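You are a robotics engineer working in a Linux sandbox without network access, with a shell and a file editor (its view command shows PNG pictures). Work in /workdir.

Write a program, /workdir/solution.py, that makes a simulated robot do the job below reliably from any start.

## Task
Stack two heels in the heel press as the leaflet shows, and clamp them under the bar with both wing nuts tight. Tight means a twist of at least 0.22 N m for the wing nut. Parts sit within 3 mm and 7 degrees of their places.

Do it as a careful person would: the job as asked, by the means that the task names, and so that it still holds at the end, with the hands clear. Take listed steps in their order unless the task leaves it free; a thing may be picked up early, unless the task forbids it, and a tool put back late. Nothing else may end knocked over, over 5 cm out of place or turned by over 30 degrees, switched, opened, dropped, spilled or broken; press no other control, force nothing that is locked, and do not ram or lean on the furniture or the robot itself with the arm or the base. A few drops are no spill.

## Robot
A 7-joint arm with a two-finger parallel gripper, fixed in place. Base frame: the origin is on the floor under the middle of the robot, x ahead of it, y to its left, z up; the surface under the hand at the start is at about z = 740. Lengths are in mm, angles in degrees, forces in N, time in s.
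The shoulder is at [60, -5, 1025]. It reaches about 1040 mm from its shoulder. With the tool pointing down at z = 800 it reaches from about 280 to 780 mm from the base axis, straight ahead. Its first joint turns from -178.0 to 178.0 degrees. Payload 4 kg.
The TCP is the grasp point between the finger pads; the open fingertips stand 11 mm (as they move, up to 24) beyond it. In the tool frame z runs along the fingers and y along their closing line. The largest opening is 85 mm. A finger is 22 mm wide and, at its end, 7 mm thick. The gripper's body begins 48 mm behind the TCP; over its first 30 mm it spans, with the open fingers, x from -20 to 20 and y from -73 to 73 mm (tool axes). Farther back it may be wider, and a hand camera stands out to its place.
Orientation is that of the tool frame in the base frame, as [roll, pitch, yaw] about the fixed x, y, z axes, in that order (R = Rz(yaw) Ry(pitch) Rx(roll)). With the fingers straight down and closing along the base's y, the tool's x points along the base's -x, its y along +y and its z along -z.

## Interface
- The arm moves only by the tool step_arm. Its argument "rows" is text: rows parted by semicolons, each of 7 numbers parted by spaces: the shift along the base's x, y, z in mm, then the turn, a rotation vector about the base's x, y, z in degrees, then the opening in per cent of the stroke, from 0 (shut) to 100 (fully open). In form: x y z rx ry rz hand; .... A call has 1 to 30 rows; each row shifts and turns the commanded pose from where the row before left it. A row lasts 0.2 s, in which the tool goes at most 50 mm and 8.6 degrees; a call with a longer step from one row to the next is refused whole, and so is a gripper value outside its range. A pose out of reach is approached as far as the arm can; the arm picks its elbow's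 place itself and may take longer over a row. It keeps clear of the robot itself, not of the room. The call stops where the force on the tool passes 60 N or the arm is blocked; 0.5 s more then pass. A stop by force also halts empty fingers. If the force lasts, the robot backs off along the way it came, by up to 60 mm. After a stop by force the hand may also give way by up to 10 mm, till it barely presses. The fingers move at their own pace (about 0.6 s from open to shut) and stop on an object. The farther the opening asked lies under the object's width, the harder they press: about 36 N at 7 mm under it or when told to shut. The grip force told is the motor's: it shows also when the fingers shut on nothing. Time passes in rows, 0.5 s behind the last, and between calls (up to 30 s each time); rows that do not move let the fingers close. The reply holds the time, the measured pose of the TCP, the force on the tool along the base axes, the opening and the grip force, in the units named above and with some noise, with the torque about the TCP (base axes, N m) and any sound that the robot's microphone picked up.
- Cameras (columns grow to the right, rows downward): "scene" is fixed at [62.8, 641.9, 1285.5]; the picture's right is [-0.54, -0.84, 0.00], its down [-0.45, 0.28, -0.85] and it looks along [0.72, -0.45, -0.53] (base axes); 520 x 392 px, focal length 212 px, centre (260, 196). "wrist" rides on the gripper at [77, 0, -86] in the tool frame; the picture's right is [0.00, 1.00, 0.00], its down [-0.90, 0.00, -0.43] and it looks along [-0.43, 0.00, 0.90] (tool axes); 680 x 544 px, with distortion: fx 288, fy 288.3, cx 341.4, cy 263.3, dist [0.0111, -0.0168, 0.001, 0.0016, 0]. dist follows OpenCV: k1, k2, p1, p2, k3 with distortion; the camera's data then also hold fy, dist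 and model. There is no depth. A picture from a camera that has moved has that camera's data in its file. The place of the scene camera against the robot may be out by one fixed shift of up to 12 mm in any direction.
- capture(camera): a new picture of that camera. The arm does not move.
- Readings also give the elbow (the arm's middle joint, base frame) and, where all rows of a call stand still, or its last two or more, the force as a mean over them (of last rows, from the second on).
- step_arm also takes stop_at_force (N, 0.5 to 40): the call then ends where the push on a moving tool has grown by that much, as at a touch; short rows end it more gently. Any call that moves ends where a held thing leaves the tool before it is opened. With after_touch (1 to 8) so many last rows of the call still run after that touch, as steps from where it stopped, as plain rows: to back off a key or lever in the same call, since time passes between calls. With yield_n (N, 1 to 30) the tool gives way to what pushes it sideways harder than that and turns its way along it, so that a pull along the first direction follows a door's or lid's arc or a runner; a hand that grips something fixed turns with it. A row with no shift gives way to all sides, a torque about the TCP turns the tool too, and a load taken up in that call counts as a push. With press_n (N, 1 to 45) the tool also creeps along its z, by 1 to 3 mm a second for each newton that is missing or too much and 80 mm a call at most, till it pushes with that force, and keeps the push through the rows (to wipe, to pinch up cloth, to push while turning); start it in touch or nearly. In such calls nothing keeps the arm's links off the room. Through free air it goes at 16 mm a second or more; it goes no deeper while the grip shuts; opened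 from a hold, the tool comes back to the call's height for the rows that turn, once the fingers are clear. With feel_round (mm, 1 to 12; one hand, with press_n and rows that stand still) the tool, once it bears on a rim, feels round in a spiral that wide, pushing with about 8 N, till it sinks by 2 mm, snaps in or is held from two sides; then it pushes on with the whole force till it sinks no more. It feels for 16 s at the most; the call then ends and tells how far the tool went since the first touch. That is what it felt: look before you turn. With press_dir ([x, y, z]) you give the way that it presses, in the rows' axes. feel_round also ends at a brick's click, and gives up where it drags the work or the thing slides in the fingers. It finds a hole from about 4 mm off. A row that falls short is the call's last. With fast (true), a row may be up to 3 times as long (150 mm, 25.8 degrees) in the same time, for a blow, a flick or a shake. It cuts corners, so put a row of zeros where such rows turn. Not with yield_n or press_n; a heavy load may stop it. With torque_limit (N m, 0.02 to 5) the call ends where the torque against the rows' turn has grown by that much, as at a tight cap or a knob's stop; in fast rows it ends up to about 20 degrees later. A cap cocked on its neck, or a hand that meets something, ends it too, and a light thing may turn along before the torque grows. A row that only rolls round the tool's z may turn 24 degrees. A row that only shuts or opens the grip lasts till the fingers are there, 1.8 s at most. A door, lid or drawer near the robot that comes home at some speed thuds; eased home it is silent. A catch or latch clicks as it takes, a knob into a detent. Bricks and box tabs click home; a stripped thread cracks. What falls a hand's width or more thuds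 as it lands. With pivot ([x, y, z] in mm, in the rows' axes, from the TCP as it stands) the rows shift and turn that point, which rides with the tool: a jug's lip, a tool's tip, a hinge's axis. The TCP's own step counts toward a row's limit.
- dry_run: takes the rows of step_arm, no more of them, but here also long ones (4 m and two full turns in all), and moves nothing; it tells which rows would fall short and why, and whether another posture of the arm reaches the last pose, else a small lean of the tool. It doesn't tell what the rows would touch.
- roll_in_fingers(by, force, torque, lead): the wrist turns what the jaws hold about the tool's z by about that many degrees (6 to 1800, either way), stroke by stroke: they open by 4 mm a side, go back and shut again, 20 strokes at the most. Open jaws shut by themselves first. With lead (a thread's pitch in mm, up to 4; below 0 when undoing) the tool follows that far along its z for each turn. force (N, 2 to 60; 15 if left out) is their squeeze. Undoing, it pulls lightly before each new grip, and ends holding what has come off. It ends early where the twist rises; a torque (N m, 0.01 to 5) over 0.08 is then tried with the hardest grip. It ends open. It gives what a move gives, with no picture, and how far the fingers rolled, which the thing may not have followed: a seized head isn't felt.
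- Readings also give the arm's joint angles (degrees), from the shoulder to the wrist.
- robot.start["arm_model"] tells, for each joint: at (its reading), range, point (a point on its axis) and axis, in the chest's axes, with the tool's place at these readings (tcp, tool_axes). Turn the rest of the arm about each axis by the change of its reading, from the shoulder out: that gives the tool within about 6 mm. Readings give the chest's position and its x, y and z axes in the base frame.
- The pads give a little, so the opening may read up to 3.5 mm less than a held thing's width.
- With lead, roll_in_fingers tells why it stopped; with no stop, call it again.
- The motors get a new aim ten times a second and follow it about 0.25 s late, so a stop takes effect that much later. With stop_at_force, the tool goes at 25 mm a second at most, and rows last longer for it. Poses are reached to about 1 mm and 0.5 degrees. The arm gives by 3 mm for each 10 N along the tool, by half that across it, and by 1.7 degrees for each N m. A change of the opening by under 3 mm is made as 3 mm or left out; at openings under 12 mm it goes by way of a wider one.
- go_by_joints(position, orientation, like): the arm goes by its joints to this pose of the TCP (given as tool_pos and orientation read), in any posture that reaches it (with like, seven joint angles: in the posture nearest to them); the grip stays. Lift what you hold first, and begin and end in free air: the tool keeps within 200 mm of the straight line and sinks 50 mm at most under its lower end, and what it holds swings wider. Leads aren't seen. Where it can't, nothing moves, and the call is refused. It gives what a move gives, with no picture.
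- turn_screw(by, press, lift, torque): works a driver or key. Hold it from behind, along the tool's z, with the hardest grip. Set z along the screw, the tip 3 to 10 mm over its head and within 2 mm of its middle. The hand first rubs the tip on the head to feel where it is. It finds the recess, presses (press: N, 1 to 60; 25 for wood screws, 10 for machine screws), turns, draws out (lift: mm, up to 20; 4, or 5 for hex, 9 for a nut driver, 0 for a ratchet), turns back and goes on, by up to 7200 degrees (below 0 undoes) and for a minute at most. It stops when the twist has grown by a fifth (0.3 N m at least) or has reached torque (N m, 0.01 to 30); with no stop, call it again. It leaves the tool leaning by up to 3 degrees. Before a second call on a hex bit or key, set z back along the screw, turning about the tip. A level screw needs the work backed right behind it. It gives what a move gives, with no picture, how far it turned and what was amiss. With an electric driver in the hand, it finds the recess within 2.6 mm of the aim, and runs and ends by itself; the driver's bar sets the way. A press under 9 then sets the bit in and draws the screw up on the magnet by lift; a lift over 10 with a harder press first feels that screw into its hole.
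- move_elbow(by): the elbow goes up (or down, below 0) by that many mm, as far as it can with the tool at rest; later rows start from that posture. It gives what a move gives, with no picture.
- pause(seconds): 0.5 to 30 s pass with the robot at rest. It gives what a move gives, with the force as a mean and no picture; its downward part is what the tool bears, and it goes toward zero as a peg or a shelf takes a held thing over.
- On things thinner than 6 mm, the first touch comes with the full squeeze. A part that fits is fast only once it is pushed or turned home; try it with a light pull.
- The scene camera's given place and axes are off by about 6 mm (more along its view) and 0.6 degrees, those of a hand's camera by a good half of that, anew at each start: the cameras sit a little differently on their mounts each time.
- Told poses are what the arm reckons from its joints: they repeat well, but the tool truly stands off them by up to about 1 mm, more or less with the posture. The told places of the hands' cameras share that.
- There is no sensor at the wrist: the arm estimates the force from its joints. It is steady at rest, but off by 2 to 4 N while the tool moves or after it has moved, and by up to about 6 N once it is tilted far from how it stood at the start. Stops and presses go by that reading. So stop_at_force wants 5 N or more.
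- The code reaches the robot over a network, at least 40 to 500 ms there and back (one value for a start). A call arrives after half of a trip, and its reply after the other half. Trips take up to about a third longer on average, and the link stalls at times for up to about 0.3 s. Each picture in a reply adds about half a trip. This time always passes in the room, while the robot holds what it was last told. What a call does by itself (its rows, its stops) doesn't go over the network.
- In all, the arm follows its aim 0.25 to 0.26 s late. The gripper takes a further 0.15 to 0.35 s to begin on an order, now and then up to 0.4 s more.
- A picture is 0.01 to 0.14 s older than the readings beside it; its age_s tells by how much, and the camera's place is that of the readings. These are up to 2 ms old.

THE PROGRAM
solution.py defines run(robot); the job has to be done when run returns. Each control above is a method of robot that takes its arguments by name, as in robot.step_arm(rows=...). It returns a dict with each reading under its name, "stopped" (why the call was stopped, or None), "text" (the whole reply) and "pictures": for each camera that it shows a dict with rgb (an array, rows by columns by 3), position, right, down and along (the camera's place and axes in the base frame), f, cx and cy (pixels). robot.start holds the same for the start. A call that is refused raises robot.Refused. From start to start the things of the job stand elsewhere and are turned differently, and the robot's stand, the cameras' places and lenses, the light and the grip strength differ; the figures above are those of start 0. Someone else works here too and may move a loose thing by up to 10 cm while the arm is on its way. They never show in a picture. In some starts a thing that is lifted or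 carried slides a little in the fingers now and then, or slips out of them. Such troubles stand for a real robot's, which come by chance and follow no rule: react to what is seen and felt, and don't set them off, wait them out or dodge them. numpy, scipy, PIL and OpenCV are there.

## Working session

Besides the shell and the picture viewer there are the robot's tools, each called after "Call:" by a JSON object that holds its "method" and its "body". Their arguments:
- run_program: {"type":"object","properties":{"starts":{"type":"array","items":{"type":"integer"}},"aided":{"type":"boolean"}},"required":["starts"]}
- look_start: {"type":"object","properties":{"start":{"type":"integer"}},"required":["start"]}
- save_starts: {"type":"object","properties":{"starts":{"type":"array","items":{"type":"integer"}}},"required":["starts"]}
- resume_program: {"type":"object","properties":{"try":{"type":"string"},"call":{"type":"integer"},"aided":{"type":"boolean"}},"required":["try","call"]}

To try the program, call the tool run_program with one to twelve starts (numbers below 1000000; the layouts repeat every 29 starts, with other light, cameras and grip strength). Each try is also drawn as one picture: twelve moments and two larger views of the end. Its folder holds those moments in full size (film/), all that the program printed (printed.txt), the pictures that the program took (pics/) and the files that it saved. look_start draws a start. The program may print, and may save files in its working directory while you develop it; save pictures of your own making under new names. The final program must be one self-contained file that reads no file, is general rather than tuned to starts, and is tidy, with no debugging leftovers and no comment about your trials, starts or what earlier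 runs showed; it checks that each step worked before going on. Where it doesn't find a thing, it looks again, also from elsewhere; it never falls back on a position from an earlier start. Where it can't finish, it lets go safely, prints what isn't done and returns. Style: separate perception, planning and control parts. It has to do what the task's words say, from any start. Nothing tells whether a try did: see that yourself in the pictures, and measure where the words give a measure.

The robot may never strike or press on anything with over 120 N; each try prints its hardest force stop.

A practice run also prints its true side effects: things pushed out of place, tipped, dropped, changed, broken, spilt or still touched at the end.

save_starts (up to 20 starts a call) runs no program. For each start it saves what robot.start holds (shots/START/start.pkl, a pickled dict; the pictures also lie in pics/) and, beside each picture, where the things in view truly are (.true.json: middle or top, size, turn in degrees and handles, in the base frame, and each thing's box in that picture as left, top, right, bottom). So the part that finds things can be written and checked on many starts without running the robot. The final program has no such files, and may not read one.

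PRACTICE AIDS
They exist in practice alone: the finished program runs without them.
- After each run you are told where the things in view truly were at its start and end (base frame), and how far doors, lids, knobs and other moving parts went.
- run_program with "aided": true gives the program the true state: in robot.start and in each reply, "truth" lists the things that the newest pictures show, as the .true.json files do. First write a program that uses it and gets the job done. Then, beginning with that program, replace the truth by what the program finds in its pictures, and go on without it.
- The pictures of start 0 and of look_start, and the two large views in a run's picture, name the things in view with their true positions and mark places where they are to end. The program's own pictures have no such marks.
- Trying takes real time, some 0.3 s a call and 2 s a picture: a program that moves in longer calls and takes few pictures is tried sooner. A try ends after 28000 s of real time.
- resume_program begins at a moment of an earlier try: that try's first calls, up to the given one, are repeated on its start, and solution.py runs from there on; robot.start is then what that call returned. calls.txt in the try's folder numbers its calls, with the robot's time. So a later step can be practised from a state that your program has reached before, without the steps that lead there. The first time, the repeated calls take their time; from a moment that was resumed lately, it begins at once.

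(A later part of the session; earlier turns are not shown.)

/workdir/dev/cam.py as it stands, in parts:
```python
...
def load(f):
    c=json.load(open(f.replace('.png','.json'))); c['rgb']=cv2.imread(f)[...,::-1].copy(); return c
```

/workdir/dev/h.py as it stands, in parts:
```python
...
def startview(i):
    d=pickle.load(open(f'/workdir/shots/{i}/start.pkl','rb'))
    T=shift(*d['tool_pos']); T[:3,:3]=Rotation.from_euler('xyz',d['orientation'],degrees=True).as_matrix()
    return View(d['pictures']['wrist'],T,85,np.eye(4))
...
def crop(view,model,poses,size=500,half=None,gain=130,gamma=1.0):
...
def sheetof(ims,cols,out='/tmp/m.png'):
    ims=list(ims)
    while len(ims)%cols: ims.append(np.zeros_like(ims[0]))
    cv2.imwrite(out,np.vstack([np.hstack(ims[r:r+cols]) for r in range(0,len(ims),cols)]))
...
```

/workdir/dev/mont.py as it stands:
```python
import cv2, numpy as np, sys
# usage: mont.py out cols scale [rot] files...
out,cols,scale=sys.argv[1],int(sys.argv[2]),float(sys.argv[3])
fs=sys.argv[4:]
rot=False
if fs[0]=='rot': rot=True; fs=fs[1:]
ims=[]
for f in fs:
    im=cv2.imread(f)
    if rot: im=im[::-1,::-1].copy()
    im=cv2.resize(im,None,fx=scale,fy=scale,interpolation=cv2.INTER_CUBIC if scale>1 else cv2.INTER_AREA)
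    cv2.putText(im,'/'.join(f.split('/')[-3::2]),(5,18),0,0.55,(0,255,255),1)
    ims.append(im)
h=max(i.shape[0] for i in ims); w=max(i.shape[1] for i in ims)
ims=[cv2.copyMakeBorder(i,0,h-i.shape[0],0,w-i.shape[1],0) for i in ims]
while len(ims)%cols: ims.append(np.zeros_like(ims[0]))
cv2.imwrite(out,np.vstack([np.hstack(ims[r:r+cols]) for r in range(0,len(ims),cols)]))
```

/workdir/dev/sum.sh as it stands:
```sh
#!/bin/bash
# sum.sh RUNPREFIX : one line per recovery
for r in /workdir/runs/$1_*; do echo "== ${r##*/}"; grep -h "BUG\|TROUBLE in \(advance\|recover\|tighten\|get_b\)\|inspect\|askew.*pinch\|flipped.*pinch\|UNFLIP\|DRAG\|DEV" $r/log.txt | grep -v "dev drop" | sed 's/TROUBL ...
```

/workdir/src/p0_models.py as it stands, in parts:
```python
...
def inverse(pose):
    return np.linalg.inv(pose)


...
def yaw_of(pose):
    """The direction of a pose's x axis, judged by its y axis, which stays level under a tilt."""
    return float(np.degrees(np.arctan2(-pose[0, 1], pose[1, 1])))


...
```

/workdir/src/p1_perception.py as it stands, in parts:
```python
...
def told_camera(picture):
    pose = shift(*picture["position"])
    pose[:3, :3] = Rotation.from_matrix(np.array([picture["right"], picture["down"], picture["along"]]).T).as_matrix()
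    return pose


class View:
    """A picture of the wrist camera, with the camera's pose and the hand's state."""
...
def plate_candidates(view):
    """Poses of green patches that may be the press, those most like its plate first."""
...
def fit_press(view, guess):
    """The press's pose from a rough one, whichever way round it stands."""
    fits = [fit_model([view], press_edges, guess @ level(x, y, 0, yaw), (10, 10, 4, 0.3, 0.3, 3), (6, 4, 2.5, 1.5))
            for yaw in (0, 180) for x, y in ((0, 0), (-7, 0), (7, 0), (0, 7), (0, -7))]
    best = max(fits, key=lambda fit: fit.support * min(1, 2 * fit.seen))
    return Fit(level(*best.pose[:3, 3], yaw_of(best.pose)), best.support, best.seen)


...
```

Call:
{"method": "run_program", "body": {"starts": [61,62,63,35,36,37,38,39]}}

```text
start 61: the program ran to its end; ended at 1166 s after 506 calls; force stops 0; side effects: none; picture: runs/036_start61/film.png
truly, at the start (base frame, mm): largest heel lift middle [498.0, 337.0, 744.0], turned 72.0 degrees; large heel lift middle [435.0, -140.0, 744.0], turned -24.0 degrees; medium heel lift middle [621.0, 249.0, 744.0], turned 141.0 degrees; small heel lift middle [514.0, -373.0, 744.0], turned 42.0 degrees; rubber heel tip middle [488.0, 231.0, 744.0], turned 141.0 degrees; largest heel lift middle [603.0, -337.0, 744.0], turned -119.0 degrees; large heel lift middle [532.0, 155.0, 744.0], turned 2.0 degrees; medium heel lift middle [436.0, -398.0, 744.0], turned 81.0 degrees; small heel lift middle [427.0, -62.0, 744.0], turned -102.0 degrees; rubber heel tip middle [582.0, -451.0, 744.0], turned 157.0 degrees; press bar middle [670.0, -102.0, 746.0], turned 90.0 degrees; wing nut middle [608.0, 168.0, 748.0], turned -139.0 degrees; wing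 nut middle [460.0, 7.0, 748.0], turned -14.0 degrees
truly, at the end (base frame, mm): largest heel lift middle [587.0, -96.0, 760.0], turned -90.0 degrees; large heel lift middle [584.0, -97.0, 769.0], turned -90.0 degrees; medium heel lift middle [583.0, -4.0, 778.0], turned -90.0 degrees; small heel lift middle [581.0, -96.0, 787.0], turned -89.0 degrees; rubber heel tip middle [579.0, -3.0, 795.0], turned -89.0 degrees; largest heel lift middle [586.0, -5.0, 760.0], turned -90.0 degrees; large heel lift middle [585.0, -5.0, 769.0], turned -90.0 degrees; medium heel lift middle [582.0, -96.0, 778.0], turned -90.0 degrees; small heel lift middle [580.0, -4.0, 787.0], turned -90.0 degrees; rubber heel tip middle [580.0, -96.0, 795.0], turned -90.0 degrees; press bar middle [580.0, -50.0, 805.0], turned 90.0 degrees; wing nut middle [580.0, -158.0, 822.0], turned -71.0 degrees; wing nut middle [580.0, 58.0, 822.0], turned 20.0 degrees; heel leaflet middle [836.0, -115.0, 873.0], turned -85.0 degrees
Trouble: dev drop.
Trouble: dev drop.
Trouble: dev drop.
Both heels are clamped, and both wing nuts are tight.

start 62: the program ran to its end; ended at 1310 s after 570 calls; force stops 0; side effects: none; picture: runs/036_start62/film.png
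truly, at the start (base frame, mm): largest heel lift middle [719.0, 361.0, 744.0], turned 20.0 degrees; large heel lift middle [362.0, -269.0, 744.0], turned -6.0 degrees; medium heel lift middle [622.0, 511.0, 744.0], turned -144.0 degrees; small heel lift middle [513.0, -85.0, 744.0], turned 111.0 degrees; rubber heel tip middle [408.0, 364.0, 744.0], turned -2.0 degrees; largest heel lift middle [481.0, -187.0, 744.0], turned -54.0 degrees; large heel lift middle [452.0, 525.0, 744.0], turned -73.0 degrees; medium heel lift middle [402.0, -71.0, 744.0], turned 180.0 degrees; small heel lift middle [511.0, 348.0, 744.0], turned 115.0 degrees; rubber heel tip middle [604.0, -196.0, 744.0], turned 112.0 degrees; press bar middle [382.0, 160.0, 746.0], turned -87.0 degrees; wing nut middle [640.0, 288.0, 748.0], turned -5.0 degrees; wing nut middle [603.0, 155.0, 748.0], turned 144.0 degrees
truly, at the end (base frame, mm): largest heel lift middle [536.0, 53.0, 760.0], turned -90.0 degrees; large heel lift middle [534.0, 53.0, 769.0], turned -90.0 degrees; medium heel lift middle [533.0, 54.0, 778.0], turned -90.0 degrees; small heel lift middle [530.0, 146.0, 787.0], turned -89.0 degrees; rubber heel tip middle [530.0, 54.0, 795.0], turned -89.0 degrees; largest heel lift middle [537.0, 145.0, 760.0], turned -90.0 degrees; large heel lift middle [535.0, 146.0, 769.0], turned -90.0 degrees; medium heel lift middle [532.0, 146.0, 778.0], turned -90.0 degrees; small heel lift middle [531.0, 54.0, 787.0], turned -90.0 degrees; rubber heel tip middle [529.0, 147.0, 795.0], turned -90.0 degrees; press bar middle [530.0, 100.0, 805.0], turned -90.0 degrees; wing nut middle [530.0, 208.0, 822.0], turned -139.0 degrees; wing nut middle [530.0, -8.0, 822.0], turned 140.0 degrees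; heel leaflet middle [796.0, -8.0, 873.0], turned -77.0 degrees
Trouble: dev drop.
Trouble: the fingers did not shut on the medium heel lift as they should.
Trouble: dev drop.
Trouble: dev drop.
Trouble: dev drop.
Both heels are clamped, and both wing nuts are tight.

start 63: the program ran to its end; ended at 1233 s after 572 calls; force stops 0; side effects: none; picture: runs/036_start63/film.png
truly, at the start (base frame, mm): largest heel lift middle [509.0, 99.0, 744.0], turned -74.0 degrees; large heel lift middle [718.0, -68.0, 744.0], turned -176.0 degrees; medium heel lift middle [655.0, 342.0, 744.0], turned 151.0 degrees; small heel lift middle [520.0, -126.0, 744.0], turned -95.0 degrees; rubber heel tip middle [467.0, 216.0, 744.0], turned -176.0 degrees; largest heel lift middle [684.0, -281.0, 744.0], turned -112.0 degrees; large heel lift middle [687.0, 185.0, 744.0], turned -175.0 degrees; medium heel lift middle [735.0, -371.0, 744.0], turned -105.0 degrees; small heel lift middle [796.0, 216.0, 744.0], turned 83.0 degrees; rubber heel tip middle [555.0, -255.0, 744.0], turned 101.0 degrees; press bar middle [430.0, 1.0, 746.0], turned -94.0 degrees; wing nut middle [748.0, 26.0, 748.0], turned 83.0 degrees; wing nut middle [526.0, -55.0, 748.0], turned -42.0 degrees
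truly, at the end (base frame, mm): largest heel lift middle [637.0, -47.0, 760.0], turned -90.0 degrees; large heel lift middle [635.0, -46.0, 769.0], turned 90.0 degrees; medium heel lift middle [633.0, 46.0, 778.0], turned -90.0 degrees; small heel lift middle [630.0, 46.0, 787.0], turned -90.0 degrees; rubber heel tip middle [629.0, -47.0, 795.0], turned -90.0 degrees; largest heel lift middle [637.0, 45.0, 760.0], turned -90.0 degrees; large heel lift middle [635.0, 45.0, 769.0], turned -90.0 degrees; medium heel lift middle [633.0, -46.0, 778.0], turned -90.0 degrees; small heel lift middle [630.0, -47.0, 787.0], turned -90.0 degrees; rubber heel tip middle [629.0, 45.0, 795.0], turned -90.0 degrees; press bar middle [630.0, -1.0, 805.0], turned -90.0 degrees; wing nut middle [630.0, -108.0, 822.0], turned -169.0 degrees; wing nut middle [630.0, 108.0, 822.0], turned 156.0 degrees; heel leaflet middle [891.0, -59.0, 873.0], turned -85.0 degrees
Trouble: dev drop.
Trouble: the fingers did not shut on the largest heel lift as they should.
Trouble: dev drop.
Trouble: dev drop.
Trouble: the wing nut is not where it was seen.
Both heels are clamped, and both wing nuts are tight.

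start 35: the program ran to its end; ended at 1096 s after 489 calls; force stops 0; side effects: none; picture: runs/036_start35/film.png
truly, at the start (base frame, mm): largest heel lift middle [697.0, 206.0, 744.0], turned -93.0 degrees; large heel lift middle [752.0, -236.0, 744.0], turned 35.0 degrees; medium heel lift middle [574.0, 372.0, 744.0], turned -20.0 degrees; small heel lift middle [648.0, -197.0, 744.0], turned 97.0 degrees; rubber heel tip middle [703.0, 295.0, 744.0], turned 58.0 degrees; largest heel lift middle [651.0, -295.0, 744.0], turned -111.0 degrees; large heel lift middle [825.0, 211.0, 744.0], turned 71.0 degrees; medium heel lift middle [557.0, -359.0, 744.0], turned -5.0 degrees; small heel lift middle [615.0, 262.0, 744.0], turned 173.0 degrees; rubber heel tip middle [756.0, -324.0, 744.0], turned 11.0 degrees; press bar middle [541.0, 23.0, 746.0], turned 84.0 degrees; wing nut middle [493.0, 201.0, 748.0], turned 153.0 degrees
truly, at the end (base frame, mm): largest heel lift middle [687.0, -46.0, 760.0], turned -90.0 degrees; large heel lift middle [685.0, 47.0, 769.0], turned -90.0 degrees; medium heel lift middle [683.0, -46.0, 778.0], turned -90.0 degrees; small heel lift middle [681.0, 47.0, 787.0], turned -90.0 degrees; rubber heel tip middle [680.0, 46.0, 796.0], turned -90.0 degrees; largest heel lift middle [687.0, 45.0, 760.0], turned -91.0 degrees; large heel lift middle [685.0, -46.0, 769.0], turned -90.0 degrees; medium heel lift middle [683.0, 47.0, 778.0], turned -90.0 degrees; small heel lift middle [681.0, -46.0, 787.0], turned -90.0 degrees; rubber heel tip middle [680.0, -46.0, 796.0], turned -89.0 degrees; press bar middle [681.0, 0.0, 805.0], turned 90.0 degrees; wing nut middle [680.0, 108.0, 827.0], turned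 -30.0 degrees; wing nut middle [749.0, 49.0, 748.0], turned 93.0 degrees; heel leaflet middle [955.0, -78.0, 873.0], turned -97.0 degrees
Trouble: the arm did not get through (stopped in row 7: the held thing left the tool; the commanded pose is now the measured one).
Trouble: the medium heel lift has slid in the fingers.
Trouble: dev drop.
Trouble: dev drop.
Trouble: dev drop.
Trouble: the rubber heel tip has slid in the fingers.
Trouble: the wing nut is not where it was seen.
Trouble: the wing nut is not where it was seen.
Trouble: the wing nut is not where it was seen.
Trouble: the wing nut is not where it was seen.
Not done: fit the wing nut on the right; tighten the wing nuts.

start 36: the program ran to its end; ended at 974 s after 455 calls; force stops 0; side effects: none; picture: runs/036_start36/film.png
truly, at the start (base frame, mm): largest heel lift middle [634.0, 141.0, 744.0], turned 19.0 degrees; large heel lift middle [478.0, -154.0, 744.0], turned 158.0 degrees; medium heel lift middle [760.0, 197.0, 744.0], turned 175.0 degrees; small heel lift middle [672.0, -265.0, 744.0], turned 64.0 degrees; rubber heel tip middle [475.0, -2.0, 744.0], turned 62.0 degrees; largest heel lift middle [599.0, -350.0, 744.0], turned -89.0 degrees; large heel lift middle [659.0, 316.0, 744.0], turned 47.0 degrees; medium heel lift middle [488.0, -244.0, 744.0], turned -83.0 degrees; small heel lift middle [542.0, 176.0, 744.0], turned -106.0 degrees; rubber heel tip middle [755.0, -137.0, 744.0], turned 179.0 degrees; press bar middle [458.0, 218.0, 746.0], turned -101.0 degrees; wing nut middle [503.0, -410.0, 748.0], turned 48.0 degrees
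truly, at the end (base frame, mm): largest heel lift middle [637.0, -96.0, 760.0], turned -90.0 degrees; large heel lift middle [635.0, -96.0, 769.0], turned -90.0 degrees; medium heel lift middle [633.0, -4.0, 778.0], turned -90.0 degrees; small heel lift middle [631.0, -4.0, 787.0], turned -90.0 degrees; rubber heel tip middle [630.0, -96.0, 796.0], turned -90.0 degrees; largest heel lift middle [637.0, -5.0, 760.0], turned -90.0 degrees; large heel lift middle [635.0, -4.0, 769.0], turned -89.0 degrees; medium heel lift middle [633.0, -97.0, 778.0], turned -91.0 degrees; small heel lift middle [631.0, -96.0, 787.0], turned -89.0 degrees; rubber heel tip middle [630.0, -4.0, 796.0], turned -90.0 degrees; press bar middle [631.0, -51.0, 806.0], turned 90.0 degrees; wing nut middle [541.0, 190.0, 751.0], turned -103.0 degrees; wing nut middle [630.0, 58.0, 827.0], turned -35.0 degrees; heel leaflet middle [913.0, -103.0, 873.0], turned -87.0 degrees
Trouble: the fingers did not shut on the small heel lift as they should.
Trouble: dev drop.
Trouble: the arm did not get through (stopped in row 7: the held thing left the tool; the commanded pose is now the measured one).
Trouble: the arm did not get through (stopped in row 6: the held thing left the tool; the commanded pose is now the measured one).
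Trouble: dev drop.
Trouble: dev drop.
Trouble: dev drop.
Not done: fit the wing nut on the right; tighten the wing nuts.

start 37: the program ran to its end; ended at 120 s after 45 calls; force stops 0; side effects: none; picture: runs/036_start37/film.png
truly, at the start (base frame, mm): largest heel lift middle [426.0, 263.0, 744.0], turned -110.0 degrees; large heel lift middle [450.0, -172.0, 744.0], turned 87.0 degrees; medium heel lift middle [356.0, 408.0, 744.0], turned -104.0 degrees; small heel lift middle [612.0, -33.0, 744.0], turned 92.0 degrees; rubber heel tip middle [505.0, 304.0, 744.0], turned 84.0 degrees; largest heel lift middle [577.0, -190.0, 744.0], turned -88.0 degrees; large heel lift middle [542.0, 470.0, 744.0], turned 56.0 degrees; medium heel lift middle [510.0, -92.0, 744.0], turned 117.0 degrees; small heel lift middle [473.0, 376.0, 744.0], turned -169.0 degrees; rubber heel tip middle [681.0, -286.0, 744.0], turned 71.0 degrees; press bar middle [414.0, 56.0, 746.0], turned -87.0 degrees; wing nut middle [578.0, 385.0, 748.0], turned -175.0 degrees; wing nut middle [502.0, -286.0, 748.0], turned 88.0 degrees; heel cushion middle [532.0, -535.0, 748.0], turned -90.0 degrees
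truly, at the end (base frame, mm): largest heel lift middle [426.0, 263.0, 744.0], turned -110.0 degrees; large heel lift middle [450.0, -172.0, 744.0], turned 87.0 degrees; medium heel lift middle [356.0, 408.0, 744.0], turned -104.0 degrees; small heel lift middle [612.0, -33.0, 744.0], turned 92.0 degrees; rubber heel tip middle [505.0, 304.0, 744.0], turned 84.0 degrees; largest heel lift middle [577.0, -190.0, 744.0], turned -88.0 degrees; large heel lift middle [542.0, 470.0, 744.0], turned 56.0 degrees; medium heel lift middle [510.0, -92.0, 744.0], turned 117.0 degrees; small heel lift middle [473.0, 376.0, 744.0], turned -169.0 degrees; rubber heel tip middle [681.0, -286.0, 744.0], turned 71.0 degrees; press bar middle [414.0, 56.0, 746.0], turned -87.0 degrees; wing nut middle [578.0, 385.0, 748.0], turned -175.0 degrees; wing nut middle [502.0, -286.0, 748.0], turned 88.0 degrees
Trouble: the heel press was not found.
Trouble: the heel press was not found.
Trouble: the heel press was not found.
Not done: find the press and the parts; fit the largest heel lift on the left; fit the largest heel lift on the right; fit the large heel lift on the left; fit the large heel lift on the right; fit the medium heel lift on the left; fit the medium heel lift on the right; fit the small heel lift on the left; fit the small heel lift on the right; fit the rubber heel tip on the left; fit the rubber heel tip on the right; fit the press bar; fit the wing nut on the left; fit the wing nut on the right; tighten the wing nuts.

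start 38: the program ran to its end; ended at 1386 s after 577 calls; force stops 0; side effects: none; picture: runs/036_start38/film.png
truly, at the start (base frame, mm): largest heel lift middle [793.0, 431.0, 744.0], turned -39.0 degrees; large heel lift middle [645.0, -182.0, 744.0], turned 138.0 degrees; medium heel lift middle [707.0, 229.0, 744.0], turned -168.0 degrees; small heel lift middle [512.0, -165.0, 744.0], turned -74.0 degrees; rubber heel tip middle [579.0, 287.0, 744.0], turned 37.0 degrees; largest heel lift middle [788.0, -238.0, 744.0], turned -100.0 degrees; large heel lift middle [587.0, 374.0, 744.0], turned 49.0 degrees; medium heel lift middle [431.0, 94.0, 744.0], turned 15.0 degrees; small heel lift middle [485.0, 235.0, 744.0], turned 97.0 degrees; rubber heel tip middle [477.0, -244.0, 744.0], turned -44.0 degrees; press bar middle [533.0, 67.0, 746.0], turned 91.0 degrees; wing nut middle [451.0, 432.0, 748.0], turned -72.0 degrees; wing nut middle [620.0, -325.0, 748.0], turned -23.0 degrees
truly, at the end (base frame, mm): largest heel lift middle [637.0, 4.0, 760.0], turned -90.0 degrees; large heel lift middle [635.0, 4.0, 769.0], turned -90.0 degrees; medium heel lift middle [633.0, 95.0, 778.0], turned -90.0 degrees; small heel lift middle [631.0, 96.0, 787.0], turned -89.0 degrees; rubber heel tip middle [629.0, 96.0, 795.0], turned -89.0 degrees; largest heel lift middle [637.0, 96.0, 760.0], turned -90.0 degrees; large heel lift middle [635.0, 96.0, 769.0], turned -90.0 degrees; medium heel lift middle [633.0, 4.0, 778.0], turned -90.0 degrees; small heel lift middle [631.0, 4.0, 787.0], turned -90.0 degrees; rubber heel tip middle [630.0, 3.0, 795.0], turned -90.0 degrees; press bar middle [630.0, 50.0, 805.0], turned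 90.0 degrees; wing nut middle [630.0, 158.0, 822.0], turned -162.0 degrees; wing nut middle [630.0, -58.0, 822.0], turned 133.0 degrees; heel leaflet middle [911.0, 78.0, 873.0], turned -80.0 degrees
Trouble: dev drop.
Trouble: dev drop.
Trouble: dev drop.
Trouble: dev drop.
Trouble: the fingers did not shut on the wing nut as they should.
Both heels are clamped, and both wing nuts are tight.

start 39: the program ran to its end; ended at 1111 s after 545 calls; force stops 0; side effects: none; picture: runs/036_start39/film.png
truly, at the start (base frame, mm): largest heel lift middle [558.0, 392.0, 744.0], turned 24.0 degrees; large heel lift middle [718.0, -45.0, 744.0], turned -130.0 degrees; medium heel lift middle [480.0, 440.0, 744.0], turned 80.0 degrees; small heel lift middle [651.0, 304.0, 744.0], turned -50.0 degrees; rubber heel tip middle [347.0, 237.0, 744.0], turned 145.0 degrees; largest heel lift middle [800.0, -2.0, 744.0], turned -19.0 degrees; large heel lift middle [614.0, 536.0, 744.0], turned -40.0 degrees; medium heel lift middle [612.0, -37.0, 744.0], turned 38.0 degrees; small heel lift middle [327.0, 504.0, 744.0], turned 92.0 degrees; rubber heel tip middle [743.0, -138.0, 744.0], turned -114.0 degrees; press bar middle [492.0, 130.0, 746.0], turned -28.0 degrees; wing nut middle [395.0, 343.0, 748.0], turned -177.0 degrees; wing nut middle [742.0, 121.0, 748.0], turned 66.0 degrees; marking pen middle [37.0, 547.0, 821.0], turned 135.0 degrees
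truly, at the end (base frame, mm): 
Trouble: the fingers did not shut on the large heel lift as they should.
Trouble: the arm did not get through (stopped in row 12: the held thing left the tool; the commanded pose is now the measured one).
Trouble: the rubber heel tip has slid in the fingers.
Trouble: dev drop.
Trouble: the arm did not get through (stopped in row 9: the held thing left the tool; the commanded pose is now the measured one).
Trouble: dev drop.
Trouble: the arm did not get through (stopped in row 8: the held thing left the tool; the commanded pose is now the measured one).
Trouble: the wing nut is not where it was seen.
Trouble: the wing nut is not where it was seen.
Trouble: the wing nut is not where it was seen.
Trouble: no free spot was found for the wing nut.
Trouble: no free spot was found for the wing nut.
Trouble: no free spot was found for the wing nut.
Trouble: no free spot was found for the wing nut.
Not done: fit the wing nut on the right; tighten the wing nuts.
```

```bash
cd /workdir; dev/sum.sh 036 1100
```

```text
== 036_start35
[31] inspect large 4 None;[41] inspect large 4 None;[49] inspect large 4 None;[77] T row 7 SLIP;[152] T the medium has slid in the fingers;[154] DEV DROP medium ;[234] DEV DROP tip ;[266] DEV DROP tip ;[278] take tip slant 0 tilt 58 roll 0 flipped;[301] T the tip has slid in the fingers;[315] inspect wing nut 3 None;[321] inspect wing nut 3 None;[393] T the wing nut is not where it was seen;[401] inspect wing nut 2 None;[409] inspect wing nut 4 None;[419] inspect wing nut 4 None;[424] T the wing nut is not where it was seen;[432] inspect wing nut 2 None;[440] inspect wing nut 4 None;[450] inspect wing nut 4 None;[455] T the wing nut is not where it was seen;[467] inspect wing nut 4 None;[475] inspect wing nut 3 None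;[481] inspect wing nut 3 None;[486] T the wing nut is not where it was seen;

== 036_start36
[31] inspect press bar 4 None;[135] T NOSHUT small;[150] DEV DROP small ;[165] inspect small 4 slant 50, askew, );[165] take small slant 50 tilt -15 roll 8 askew;[188] T row 7 SLIP;[216] T row 6 SLIP;[307] DEV DROP wing nut ;[354] DEV DROP wing nut ;[372] DEV DROP wing nut ;

== 036_start37
[15] TROUBLE in get_bearings the heel press was not found;[30] TROUBLE in get_bearings the heel press was not found;[45] TROUBLE in get_bearings the heel press was not found;

== 036_start38
[151] DEV DROP small ;[166] inspect small 4 slant 1, askew, );[166] take small slant 1 tilt 0 roll 0 askew;[259] DEV DROP press bar ;[274] inspect press bar 4 slant 0, , );[313] DEV DROP wing nut ;[330] DEV DROP wing nut ;[377] T NOSHUT wing nut;

== 036_start39
[76] T NOSHUT large;[198] T row 12 SLIP;[210] inspect tip 4 slant 2, askew, flipped);[210] take tip slant 2 tilt 45 roll -2 askew flipped;[229] take tip slant 0 tilt 58 roll 0 flipped;[253] T the tip has slid in the fingers;[270] DEV DROP tip ;[303] T row 9 SLIP;[361] DEV DROP wing nut ;[392] T row 8 SLIP;[418] T the wing nut is not where it was seen;[430] inspect wing nut 4 None;[435] T the wing nut is not where it was seen;[444] T the wing nut is not where it was seen;[463] T no free spot was found for the wing nut;[487] T no free spot was found for the wing nut;[505] T no free spot was found for the wing nut;[517] inspect wing nut 4 None;[531] T no free spot was found for the wing nut;

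== 036_start61
[143] DEV DROP small ;[224] DEV DROP wing nut ;[254] DEV DROP wing nut ;

== 036_start62
[109] DEV DROP medium ;[123] T NOSHUT medium;[186] DEV DROP tip ;[235] DEV DROP press bar ;[250] inspect press bar 4 slant 2, askew, );[250] take press bar slant 2 tilt 0 roll 2 askew;[257] DEV DROP press bar ;[272] inspect press bar 4 slant 90, askew, );[272] take press bar slant 90 tilt 30 roll -0 askew;[338] DRAG wing nut tilt 0 way [30.61 73.91 0. ];

== 036_start63
[32] DEV DROP largest ;[46] T NOSHUT largest;[92] DEV DROP large ;[107] inspect large 4 slant 8, askew, );[107] take large slant 8 tilt 15 roll -5 askew;[282] DEV DROP press bar ;[297] inspect press bar 4 slant 0, , );[317] T the wing nut is not where it was seen;
```

```bash
cd /workdir; ls runs/036_start37/pics | grep png | tr '\n' ' '; python3 dev/mont.py /tmp/m.png 2 0.9 $(ls runs/036_start37/pics/*wrist.png | head -4); sed -n 1,235p src/p1_perception.py
```

```text
000_scene.png 000_wrist.png 004_wrist.png 006_wrist.png 009_wrist.png 011_wrist.png 014_wrist.png 017_wrist.png 020_wrist.png 024_wrist.png 026_wrist.png 029_wrist.png 031_wrist.png 034_wrist.png 037_wrist.png 040_wrist.png 044_wrist.png 046_wrist.png 049_wrist.png 051_wrist.png 054_wrist.png 057_wrist.png 060_wrist.png 

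# ======================================================================================
# Perception
# ======================================================================================

def hidden_by_hand(eye, points, opening, margin):
    """Which points the hand hides from an eye, all in the tool frame."""
    boxes = hand_boxes(round(opening))[:-1]
    rays = (points - eye)[:, None, :]
    rays = np.where(np.abs(rays) < 1e-9, 1e-9, rays)
    a, b = (boxes[:, 0] - margin - eye) / rays, (boxes[:, 1] + margin - eye) / rays
    enter, leave = np.minimum(a, b).max(2), np.maximum(a, b).min(2)
    return ((enter < leave) & (enter < 1) & (leave > 0)).any(1)


def told_camera(picture):
    pose = shift(*picture["position"])
    pose[:3, :3] = Rotation.from_matrix(np.array([picture["right"], picture["down"], picture["along"]]).T).as_matrix()
    return pose


class View:
    """A picture of the wrist camera, with the camera's pose and the hand's state."""

    def __init__(self, picture, tool, opening, mount):
        self.told, self.tool, self.opening = told_camera(picture), tool, opening
        self.focal = np.array([picture["f"], picture.get("fy", picture["f"])])
        self.centre = np.array([picture["cx"], picture["cy"]])
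        self.distortion = picture.get("dist", np.zeros(5))
        self.rgb = np.asarray(picture["rgb"], np.float32)
        self.remount(mount)
        self.free = self._free_pixels()
        gains = self._balance()
        self.rgb = np.minimum(self.rgb * gains, 255 * gains.min())
        red, green, blue = np.moveaxis(cv2.GaussianBlur(self.rgb, (0, 0), 0.7), -1, 0)
        light = (red + green + blue) / 3
        self.channels = np.dstack([light, 2 * (red - blue), -light])

    def remount(self, mount):
        """Set the camera's error on its mount: a pose in the camera's told frame."""
        self.camera = self.told @ mount
        self.eye = self.camera[:3, 3]

    def _free_pixels(self):
        rows, columns = self.rgb.shape[:2]
        u, v = np.meshgrid(np.arange(2, columns, 4), np.arange(2, rows, 4))
        rays = np.c_[(np.c_[u.ravel(), v.ravel()] - self.centre) / self.focal, np.ones(u.size)]
        camera = inverse(self.tool) @ self.camera
        hidden = hidden_by_hand(camera[:3, 3], apply(camera, 400 * rays), self.opening, 3.0)
        free = (~hidden).reshape(u.shape).astype(np.uint8)
        return cv2.resize(free, (columns, rows), interpolation=cv2.INTER_NEAREST)

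    def _balance(self):
        """Gains that make the bench, the commonest greyish surface, a neutral grey of 1."""
        pixels = self.rgb[self.free > 0][::7] + 1
        spread = np.log(pixels.max(1) / pixels.min(1))
        greyish = pixels[(spread < 0.3) & (pixels.mean(1) > 0.8 * np.median(pixels.mean(1)))]
        return (1 / np.median(greyish if len(greyish) > 200 else pixels, axis=0)).astype(np.float32)

    def project(self, points):
        local = (np.asarray(points, float) - self.eye) @ self.camera[:3, :3]
        depth = np.maximum(local[..., 2], 1e-3)
        x, y = np.clip(local[..., 0] / depth, -1.7, 1.7), np.clip(local[..., 1] / depth, -1.7, 1.7)
        k1, k2, p1, p2, k3 = self.distortion
        r2 = x * x + y * y
        gain = 1 + np.minimum(r2, 2.9) * (k1 + np.minimum(r2, 2.9) * (k2 + np.minimum(r2, 2.9) * k3))
        bent = [x * gain + 2 * p1 * x * y + p2 * (r2 + 2 * x * x), y * gain + p1 * (r2 + 2 * y * y) + 2 * p2 * x * y]
        return np.stack(bent, -1) * self.focal + self.centre

    def sees(self, points, margin=1.0):
        """Which points lie in the picture and are not behind the hand."""
        u, v = self.project(points).T
        inside = (u > 4) & (v > 4) & (u < self.rgb.shape[1] - 5) & (v < self.rgb.shape[0] - 5)
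        back = inverse(self.tool)
        return inside & ~hidden_by_hand(apply(back, self.eye), apply(back, points), self.opening, margin)


class Sheet:
    """A view redrawn to scale on a plane: columns run along the plane's x, rows along its y."""

    def __init__(self, view, plane, half_x, half_y, step):
        self.plane, self.step, self.eye = plane, step, view.eye
        x, y = np.meshgrid(np.arange(-half_x, half_x + step / 2, step), np.arange(-half_y, half_y + step / 2, step))
        self.corner = np.array([x[0, 0], y[0, 0]])
        self.points = apply(plane, np.stack([x, y, 0 * x], -1))
        pixels = view.project(self.points).astype(np.float32)
        self.rgb = cv2.remap(view.rgb, pixels, None, cv2.INTER_LINEAR, borderMode=cv2.BORDER_REPLICATE)
        self.seen = cv2.remap(view.free, pixels, None, cv2.INTER_NEAREST) > 0

    def pixels(self, points):
        """The columns and rows at which points in space appear on a level sheet that is square with the base."""
        rays = points - self.eye.astype(points.dtype)
        scale = float(self.plane[2, 3] - self.eye[2]) / self.step / rays[..., 2:]
        return rays[..., :2] * scale + ((self.eye[:2] - self.points[0, 0, :2]) / self.step).astype(points.dtype)

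    def pose_at(self, column, row, yaw=0.0):
        return self.plane @ level(*(self.corner + self.step * np.array([column, row])), 0, yaw)


def plate_candidates(view):
    """Poses of green patches that may be the press, those most like its plate first."""
    sheet = Sheet(view, shift(*view.eye[:2], BENCH_Z + PLATE_HEIGHT), 600, 600, 2.5)
    red, green, blue = np.moveaxis(cv2.GaussianBlur(sheet.rgb, (0, 0), 1.0) + 0.02, -1, 0)
    found = []
    for tint in (1.05, 1.1, 1.18):
        mask = ((green > tint * red) & (green > 0.98 * blue) & (green > 0.2) & sheet.seen).astype(np.uint8)
        mask = cv2.morphologyEx(mask, cv2.MORPH_CLOSE, np.ones((5, 5)))
        mask = cv2.morphologyEx(mask, cv2.MORPH_OPEN, np.ones((3, 3)))
        for contour in cv2.findContours(mask, cv2.RETR_EXTERNAL, cv2.CHAIN_APPROX_SIMPLE)[0]:
            if cv2.contourArea(contour) * sheet.step ** 2 > 3000:
                centre, sides, angle = cv2.minAreaRect(contour)
                unlike = np.abs(np.sort(sides) * sheet.step - 2 * PLATE[1]).sum()
                found.append((unlike, sheet.pose_at(*centre, angle + 90 * (sides[0] > sides[1]))))
    return [pose for _, pose in sorted(found, key=lambda item: item[0])]


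@dataclass
class Fit:
    """A model's pose, and the share of its visible edges that the picture bears out."""
    pose: np.ndarray
    support: float
    seen: float


def trace_edges(view, pose, edges, reach):
    """Search across the edges' pictures for the steps that they cause.

    Returns the visible edges, the steps' pixels, the directions of search and which steps were found.
    """
    edges = edges.only(view.sees(apply(pose, edges.points)))
    if len(edges.points) < 6:
        return edges.only(slice(0)), np.zeros((0, 2)), np.zeros((0, 2)), np.zeros(0, bool)
    pixels = view.project(apply(pose, edges.points))
    ahead = view.project(apply(pose, edges.points + 0.2 * edges.tangents)) - pixels
    ahead /= np.linalg.norm(ahead, axis=1, keepdims=True) + 1e-9
    across = np.c_[-ahead[:, 1], ahead[:, 0]]
    reach = max(1.6, reach * view.focal[0] / np.linalg.norm(apply(pose, edges.points.mean(0)) - view.eye))
    offsets = np.arange(-np.ceil(2 * reach) - 3, np.ceil(2 * reach) + 4) / 2
    lines = pixels[:, None] + offsets[:, None] * across[:, None]
    profiles = sum(cv2.remap(view.channels, (lines + side * ahead[:, None]).astype(np.float32), None, cv2.INTER_CUBIC)
                   for side in (-0.8, 0, 0.8)) / 3
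    rows = np.arange(len(pixels))
    profiles = profiles[rows, :, edges.channels % 3]
    fall = profiles[:, :-4] + profiles[:, 1:-3] - profiles[:, 3:-1] - profiles[:, 4:]
    fall = np.where(edges.channels[:, None] >= ANY_LIGHT, np.abs(fall), fall)
    before, at, after = fall[:, :-2], fall[:, 1:-1], fall[:, 2:]
    peaks = np.where((at >= before) & (at > after) & (at > 0.07), np.sqrt(np.abs(at)), 0)
    best = (peaks * np.exp(-0.5 * (offsets[3:-3] / reach) ** 2)).argmax(1)
    before, at, after = before[rows, best], at[rows, best], after[rows, best]
    fine = np.clip(0.25 * (after - before) / np.maximum(2 * at - before - after, 1e-6), -0.25, 0.25)
    return edges, pixels + (offsets[3:-3][best] + fine)[:, None] * across, across, peaks[rows, best] > 0


def misfit(view, pose, trace):
    """How many pixels each model edge lies from its step in the picture."""
    edges, pixels, across, found = trace
    return ((view.project(apply(pose, edges.points)) - pixels) * across).sum(1) * found


def softened(errors, weights, scale):
    """Residuals whose squares grow only slowly beyond the scale, so that false steps count little."""
    return np.sign(errors) * np.sqrt(weights * np.log1p((errors / scale) ** 2)) * scale / 0.5


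def fit_model(views, model, pose, spread, reaches=(4, 2.5, 1.5, 1), pivot=None):
    """Fit a model's edges to some pictures. The spread tells how far the pose may shift and turn, about a pivot."""
    pivot = shift(*pose[:3, 3]) if pivot is None else pivot
    spread, local = np.array(spread, float), inverse(pivot) @ pose
    change = np.zeros(6)
    for reach in reaches:
        models = [model(apply(inverse(pose), view.eye)) for view in views]
        traces = [trace_edges(view, pose, edges, reach) for view, edges in zip(views, models)]

        def residuals(change):
            trial = pivot @ nudge(change * spread) @ local
            return np.concatenate([softened(misfit(view, trial, trace), trace[0].weights, 0.3 + 0.3 * reach)
                                   for view, trace in zip(views, traces)] + [change])

        change = least_squares(residuals, change, max_nfev=12, xtol=1e-4).x
        pose = pivot @ nudge(change * spread) @ local
    weights = np.concatenate([trace[0].weights for trace in traces])
    borne = np.concatenate([trace[3] & (np.abs(misfit(view, pose, trace)) < 1) for view, trace in zip(views, traces)])
    seen = len(weights) / sum(len(edges.points) for edges in models)
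    return Fit(pose, float(weights @ borne / (weights.sum() + 1e-9)), seen)


def fit_press(view, guess):
    """The press's pose from a rough one, whichever way round it stands."""
    fits = [fit_model([view], press_edges, guess @ level(x, y, 0, yaw), (10, 10, 4, 0.3, 0.3, 3), (6, 4, 2.5, 1.5))
            for yaw in (0, 180) for x, y in ((0, 0), (-7, 0), (7, 0), (0, 7), (0, -7))]
    best = max(fits, key=lambda fit: fit.support * min(1, 2 * fit.seen))
    return Fit(level(*best.pose[:3, 3], yaw_of(best.pose)), best.support, best.seen)


def calibrate(views, press):
    """Solve for the camera's error on its mount and the press's pose, from views in different directions."""
    fits = [fit_press_near(view, press) for view in views]
    good = [(view, fit) for view, fit in zip(views, fits) if fit.support > 0.6 and fit.seen > 0.5]
    if len(good) < 4:
        raise Trouble("the press was not seen well enough to calibrate the camera")
    traces = [trace_edges(view, fit.pose, press_edges(None), 1) for view, fit in good]
    spread = np.array([4, 4, 4, 0.5, 0.5, 0.5, 20, 20, 1, 5])

    def unpack(change):
        change = change * spread
        return nudge(change[:6]), level(*(press[:2, 3] + change[6:8]), BENCH_Z + PLATE_HEIGHT + change[8],
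                                        yaw_of(press) + change[9])

    def residuals(change):
        mount, pose = unpack(change)
        errors = []
        for (view, _), trace in zip(good, traces):
            view.remount(mount)
            errors.append(softened(misfit(view, pose, trace), trace[0].weights / 20, 1.0))
        return np.concatenate(errors + [change])

    return unpack(least_squares(residuals, np.zeros(10)).x)


def fit_press_near(view, press):
    fits = [fit_model([view], press_edges, press @ shift(x, y), (6, 6, 4, 0.6, 0.6, 1), (5, 3, 2, 1.5, 1))
            for x, y in ((0, 0), (-4, -4), (4, 4), (-4, 4), (4, -4))]
    return max(fits, key=lambda fit: fit.support)


def find_leaflet(views, press):
    """The pose of the middle of the leaflet's foot: a long, straight step from the bench up to white."""
    best, guess = 0.0, None
    for yaw in np.arange(-45, 46, 1.5):
        plane = at_height(press, BENCH_Z) @ level(200, 0, 0, yaw)
        total, count = 0, 0
        for view in views:
            sheet = Sheet(view, plane, 150, 510, 3.0)
            light = sheet.rgb.min(2)
```

View /tmp/m.png

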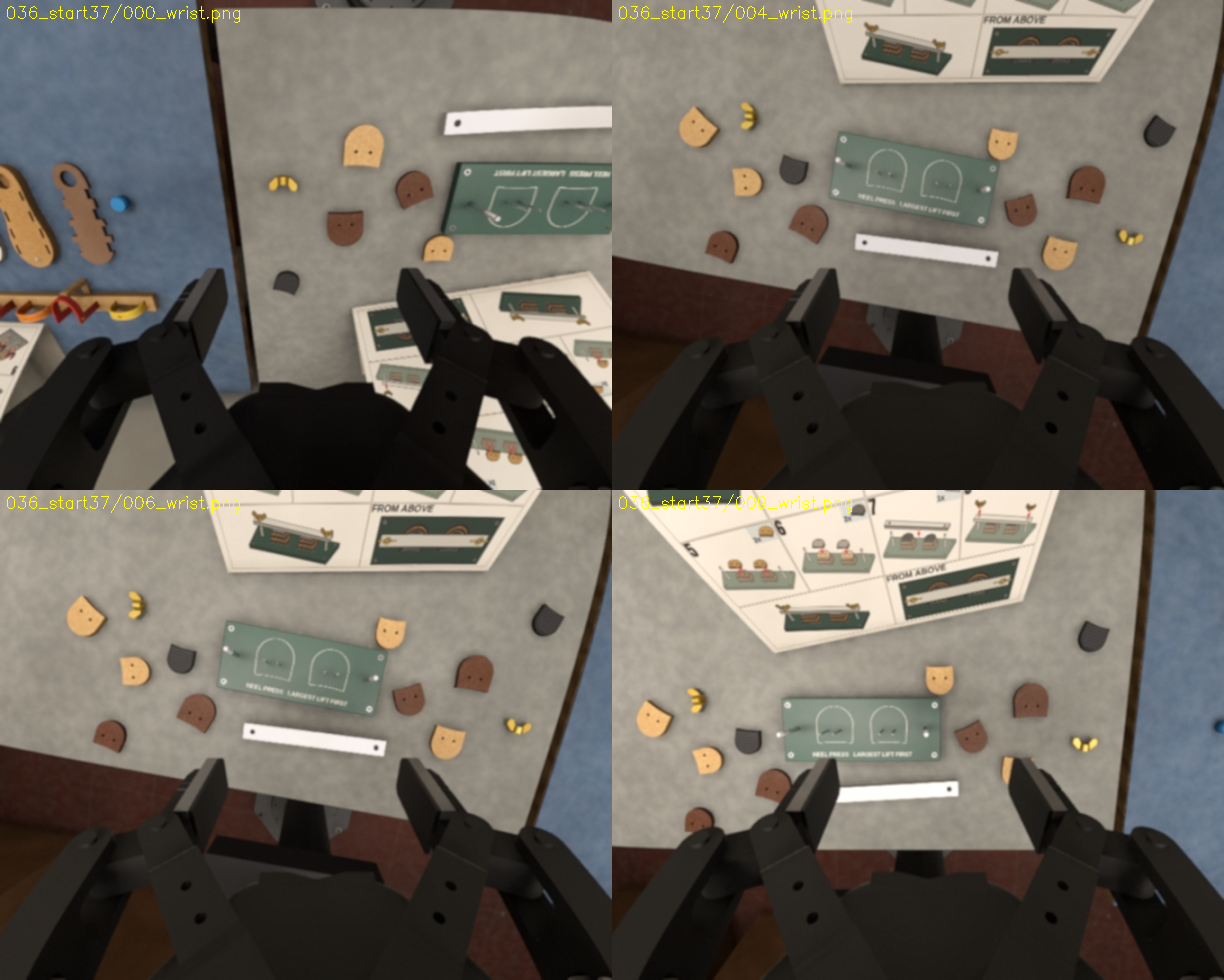

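```bash
cd /workdir && sed -n 235,285p src/p1_perception.py; cat runs/036_start37/pics/004_wrist.json | head -c 700; cat >> dev/h.py <<'E'
from PIL import Image
TFC=None
def picview(f,opening=85,mount=np.eye(4)):
    global TFC
    d=json.load(open(f[:-4]+'.json')); d['rgb']=np.array(Image.open(f).convert('RGB'))
    if TFC is None: v=startview(0); TFC=inverse(v.told)@v.tool
    return View(d,told_camera(d)@TFC,opening,mount)
E
cat > /tmp/a.py <<'E'
exec(open('/workdir/dev/h.py').read())
ims=[]
for n in ('004','006','009'):
    v=picview(f'runs/036_start37/pics/{n}_wrist.png')
    for g in plate_candidates(v)[:1]:
        f=fit_press(v,g); print(n,g[:3,3],f.pose[:3,3],yaw_of(f.pose),f.support,f.seen); ims.append(crop(v,press_edges,[f.pose],600))
sheetof(ims[:2],2)
E
python3 /tmp/a.py; ls shots
```

```text
            light = sheet.rgb.min(2)
            ratio = np.minimum(light[:, 6:], light[:, 4:-2]) / (np.maximum(light[:, :-6], light[:, 2:-4]) + 0.05)
            seen = sheet.seen[:, 6:] & sheet.seen[:, :-6]
            total, count = total + np.clip(5 * (ratio - 1), 0, 1) * seen, count + seen
        step = (total / np.maximum(count, 1)).astype(np.float32)
        length = int(2 * LEAFLET[0] / sheet.step)
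        score = cv2.blur(step, (1, length)) * 1.8 - cv2.blur(step, (1, length + 40)) * 0.8 * (length + 40) / length
        row, column = np.unravel_index(score.argmax(), score.shape)
        if score[row, column] > best:
            best, guess = score[row, column], sheet.pose_at(column + 3, row)
    if best < 0.4:
        return None
    fits = [fit_model([view], leaflet_edges, guess, (5, 20, 0.01, 0.01, 0.01, 1), (25, 12, 6, 3)) for view in views]
    return max(fits, key=lambda fit: fit.support * fit.seen).pose


def colour_mask(sheet, colour):
    """The sheet's pixels that have a part's colour."""
    red, green, blue = np.moveaxis(cv2.GaussianBlur(sheet.rgb, (0, 0), 0.7) + 0.01, -1, 0)
    light = (red + green + blue) / 3
    ruddy, golden = (red - green) / (red + green), (green - blue) / (green + blue)
    size = int(55 / sheet.step) | 1
    around = cv2.blur(cv2.morphologyEx(light, cv2.MORPH_CLOSE, np.ones((size, size))), (9, 9))
    return sheet.seen & {
        "brown": (ruddy > 0.12) & (golden < 0.2) & (golden > 0.02) & (light < 0.95),
        "tan": (ruddy > -0.02) & (ruddy < 0.15) & (golden > 0.08) & (golden < 0.25) & (light > 0.6 * around),
        "brass": (golden > 0.21) & (ruddy > -0.03) | (golden > 0.06) & (np.abs(ruddy) < 0.04) & (light > 1.15),
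        "black": (light < 0.62 * around) & (np.abs(ruddy) < 0.07) & (np.abs(golden) < 0.1) & (light > 0.1),
        "metal": (np.abs(ruddy) < 0.04) & (np.abs(golden) < 0.06) & (light > 0.55),
    }[colour]


def blobs(sheet, mask):
    """The area and the middle of each patch in a mask, the largest first."""
    mask = cv2.morphologyEx(mask.astype(np.uint8), cv2.MORPH_OPEN, np.ones((3, 3)))
    _, _, stats, centres = cv2.connectedComponentsWithStats(mask)
    areas = stats[1:, cv2.CC_STAT_AREA] * sheet.step ** 2
    return [(areas[index], sheet.pose_at(*centres[1 + index])[:3, 3]) for index in np.argsort(-areas)]


def patch_of(kind, pose, eye, height, step, half):
    """A picture of a part's patch of colour on the level plane at a height, centred under its middle."""
    patch = np.zeros((2 * half + 1,) * 2, np.uint8)
    for face in kind.faces():
        rays = apply(pose, face) - eye
        points = eye[:2] + rays[:, :2] * (height - eye[2]) / rays[:, 2:] - apply(pose, kind.middle)[:2]
        cv2.fillPoly(patch, [np.round((points / step + half) * 16).astype(np.int32)], 1, shift=4)
    return patch


def resting(kind, rest, point, yaw, floor):
{"position": [497.4, 84.1, 1186.1], "right": [0.1886, -0.9821, 0.0017], "down": [-0.9739, -0.1868, 0.1293], "along": [-0.1266, -0.0259, -0.9916], "f": 288.0, "cx": 341.4, "cy": 263.3, "fy": 288.3, "dist": [0.0111, -0.0168, 0.001, 0.0016, 0], "model": "radial", "age_s": 0.045}004 [532.4  99.1 756. ] [531.01  99.54 772.47] -0.1969328380475657 0.34417344173208547 1.0
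006 [532.25  99.65 756.  ] [530.47  99.51 771.62] -0.28704855817790387 0.35230352303284335 1.0
009 [534.5   96.45 756.  ] [535.62  93.6  772.03] 0.14376460361972768 0.4065040650378962 1.0
0
1
10
11
12
13
14
15
16
17
18
19
2
3
4
5
6
7
8
9
```

View /tmp/m.png

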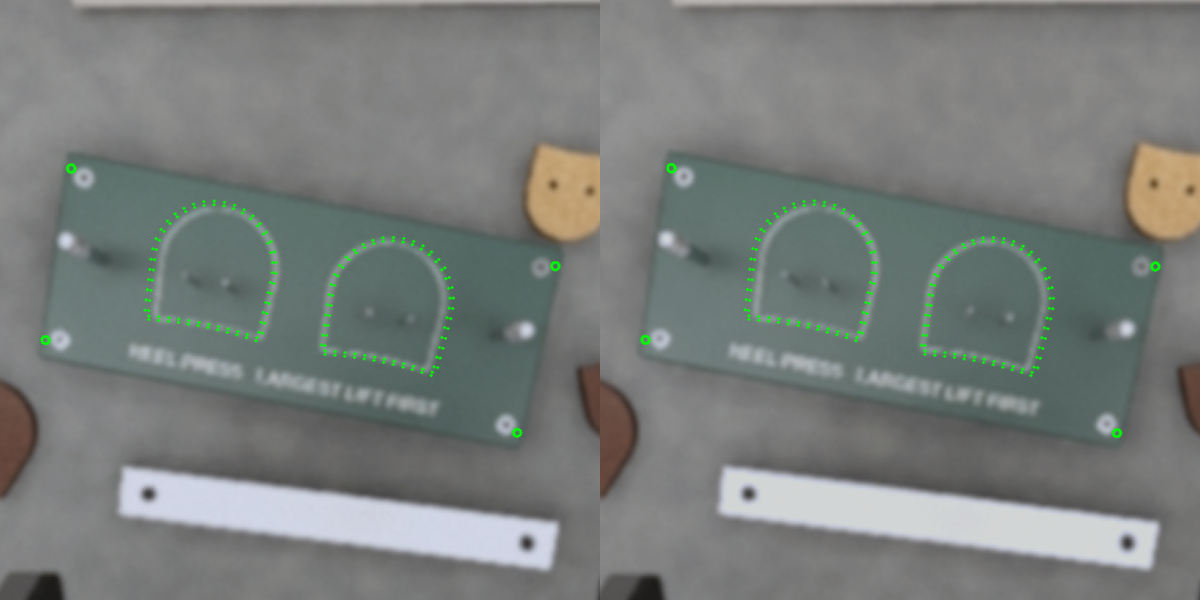

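Call:
{"method": "save_starts", "body": {"starts": [29,30,31,32,33,34,35,36,37,38,39,40,41,42,43,44,45,46,47,48]}}

```text
shots/29: start.pkl, pics/000_scene.true.json, pics/000_wrist.true.json
shots/30: start.pkl, pics/000_scene.true.json, pics/000_wrist.true.json
shots/31: start.pkl, pics/000_scene.true.json, pics/000_wrist.true.json
shots/32: start.pkl, pics/000_scene.true.json, pics/000_wrist.true.json
shots/33: start.pkl, pics/000_scene.true.json, pics/000_wrist.true.json
shots/34: start.pkl, pics/000_scene.true.json, pics/000_wrist.true.json
shots/35: start.pkl, pics/000_scene.true.json, pics/000_wrist.true.json
shots/36: start.pkl, pics/000_scene.true.json, pics/000_wrist.true.json
shots/37: start.pkl, pics/000_scene.true.json, pics/000_wrist.true.json
shots/38: start.pkl, pics/000_scene.true.json, pics/000_wrist.true.json
shots/39: start.pkl, pics/000_scene.true.json, pics/000_wrist.true.json
shots/40: start.pkl, pics/000_scene.true.json, pics/000_wrist.true.json
shots/41: start.pkl, pics/000_scene.true.json, pics/000_wrist.true.json
shots/42: start.pkl, pics/000_scene.true.json, pics/000_wrist.true.json
shots/43: start.pkl, pics/000_scene.true.json, pics/000_wrist.true.json
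shots/44: start.pkl, pics/000_scene.true.json, pics/000_wrist.true.json
shots/45: start.pkl, pics/000_scene.true.json, pics/000_wrist.true.json
shots/46: start.pkl, pics/000_scene.true.json, pics/000_wrist.true.json
shots/47: start.pkl, pics/000_scene.true.json, pics/000_wrist.true.json
shots/48: start.pkl, pics/000_scene.true.json, pics/000_wrist.true.json
```

Call:
{"method": "save_starts", "body": {"starts": [58,59,60,61,62,63,64,65,66,67,68,69,70,71,72,73,74,75,76,77]}}

```text
shots/58: start.pkl, pics/000_scene.true.json, pics/000_wrist.true.json
shots/59: start.pkl, pics/000_scene.true.json, pics/000_wrist.true.json
shots/60: start.pkl, pics/000_scene.true.json, pics/000_wrist.true.json
shots/61: start.pkl, pics/000_scene.true.json, pics/000_wrist.true.json
shots/62: start.pkl, pics/000_scene.true.json, pics/000_wrist.true.json
shots/63: start.pkl, pics/000_scene.true.json, pics/000_wrist.true.json
shots/64: start.pkl, pics/000_scene.true.json, pics/000_wrist.true.json
shots/65: start.pkl, pics/000_scene.true.json, pics/000_wrist.true.json
shots/66: start.pkl, pics/000_scene.true.json, pics/000_wrist.true.json
shots/67: start.pkl, pics/000_scene.true.json, pics/000_wrist.true.json
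shots/68: start.pkl, pics/000_scene.true.json, pics/000_wrist.true.json
shots/69: start.pkl, pics/000_scene.true.json, pics/000_wrist.true.json
shots/70: start.pkl, pics/000_scene.true.json, pics/000_wrist.true.json
shots/71: start.pkl, pics/000_scene.true.json, pics/000_wrist.true.json
shots/72: start.pkl, pics/000_scene.true.json, pics/000_wrist.true.json
shots/73: start.pkl, pics/000_scene.true.json, pics/000_wrist.true.json
shots/74: start.pkl, pics/000_scene.true.json, pics/000_wrist.true.json
shots/75: start.pkl, pics/000_scene.true.json, pics/000_wrist.true.json
shots/76: start.pkl, pics/000_scene.true.json, pics/000_wrist.true.json
shots/77: start.pkl, pics/000_scene.true.json, pics/000_wrist.true.json
```

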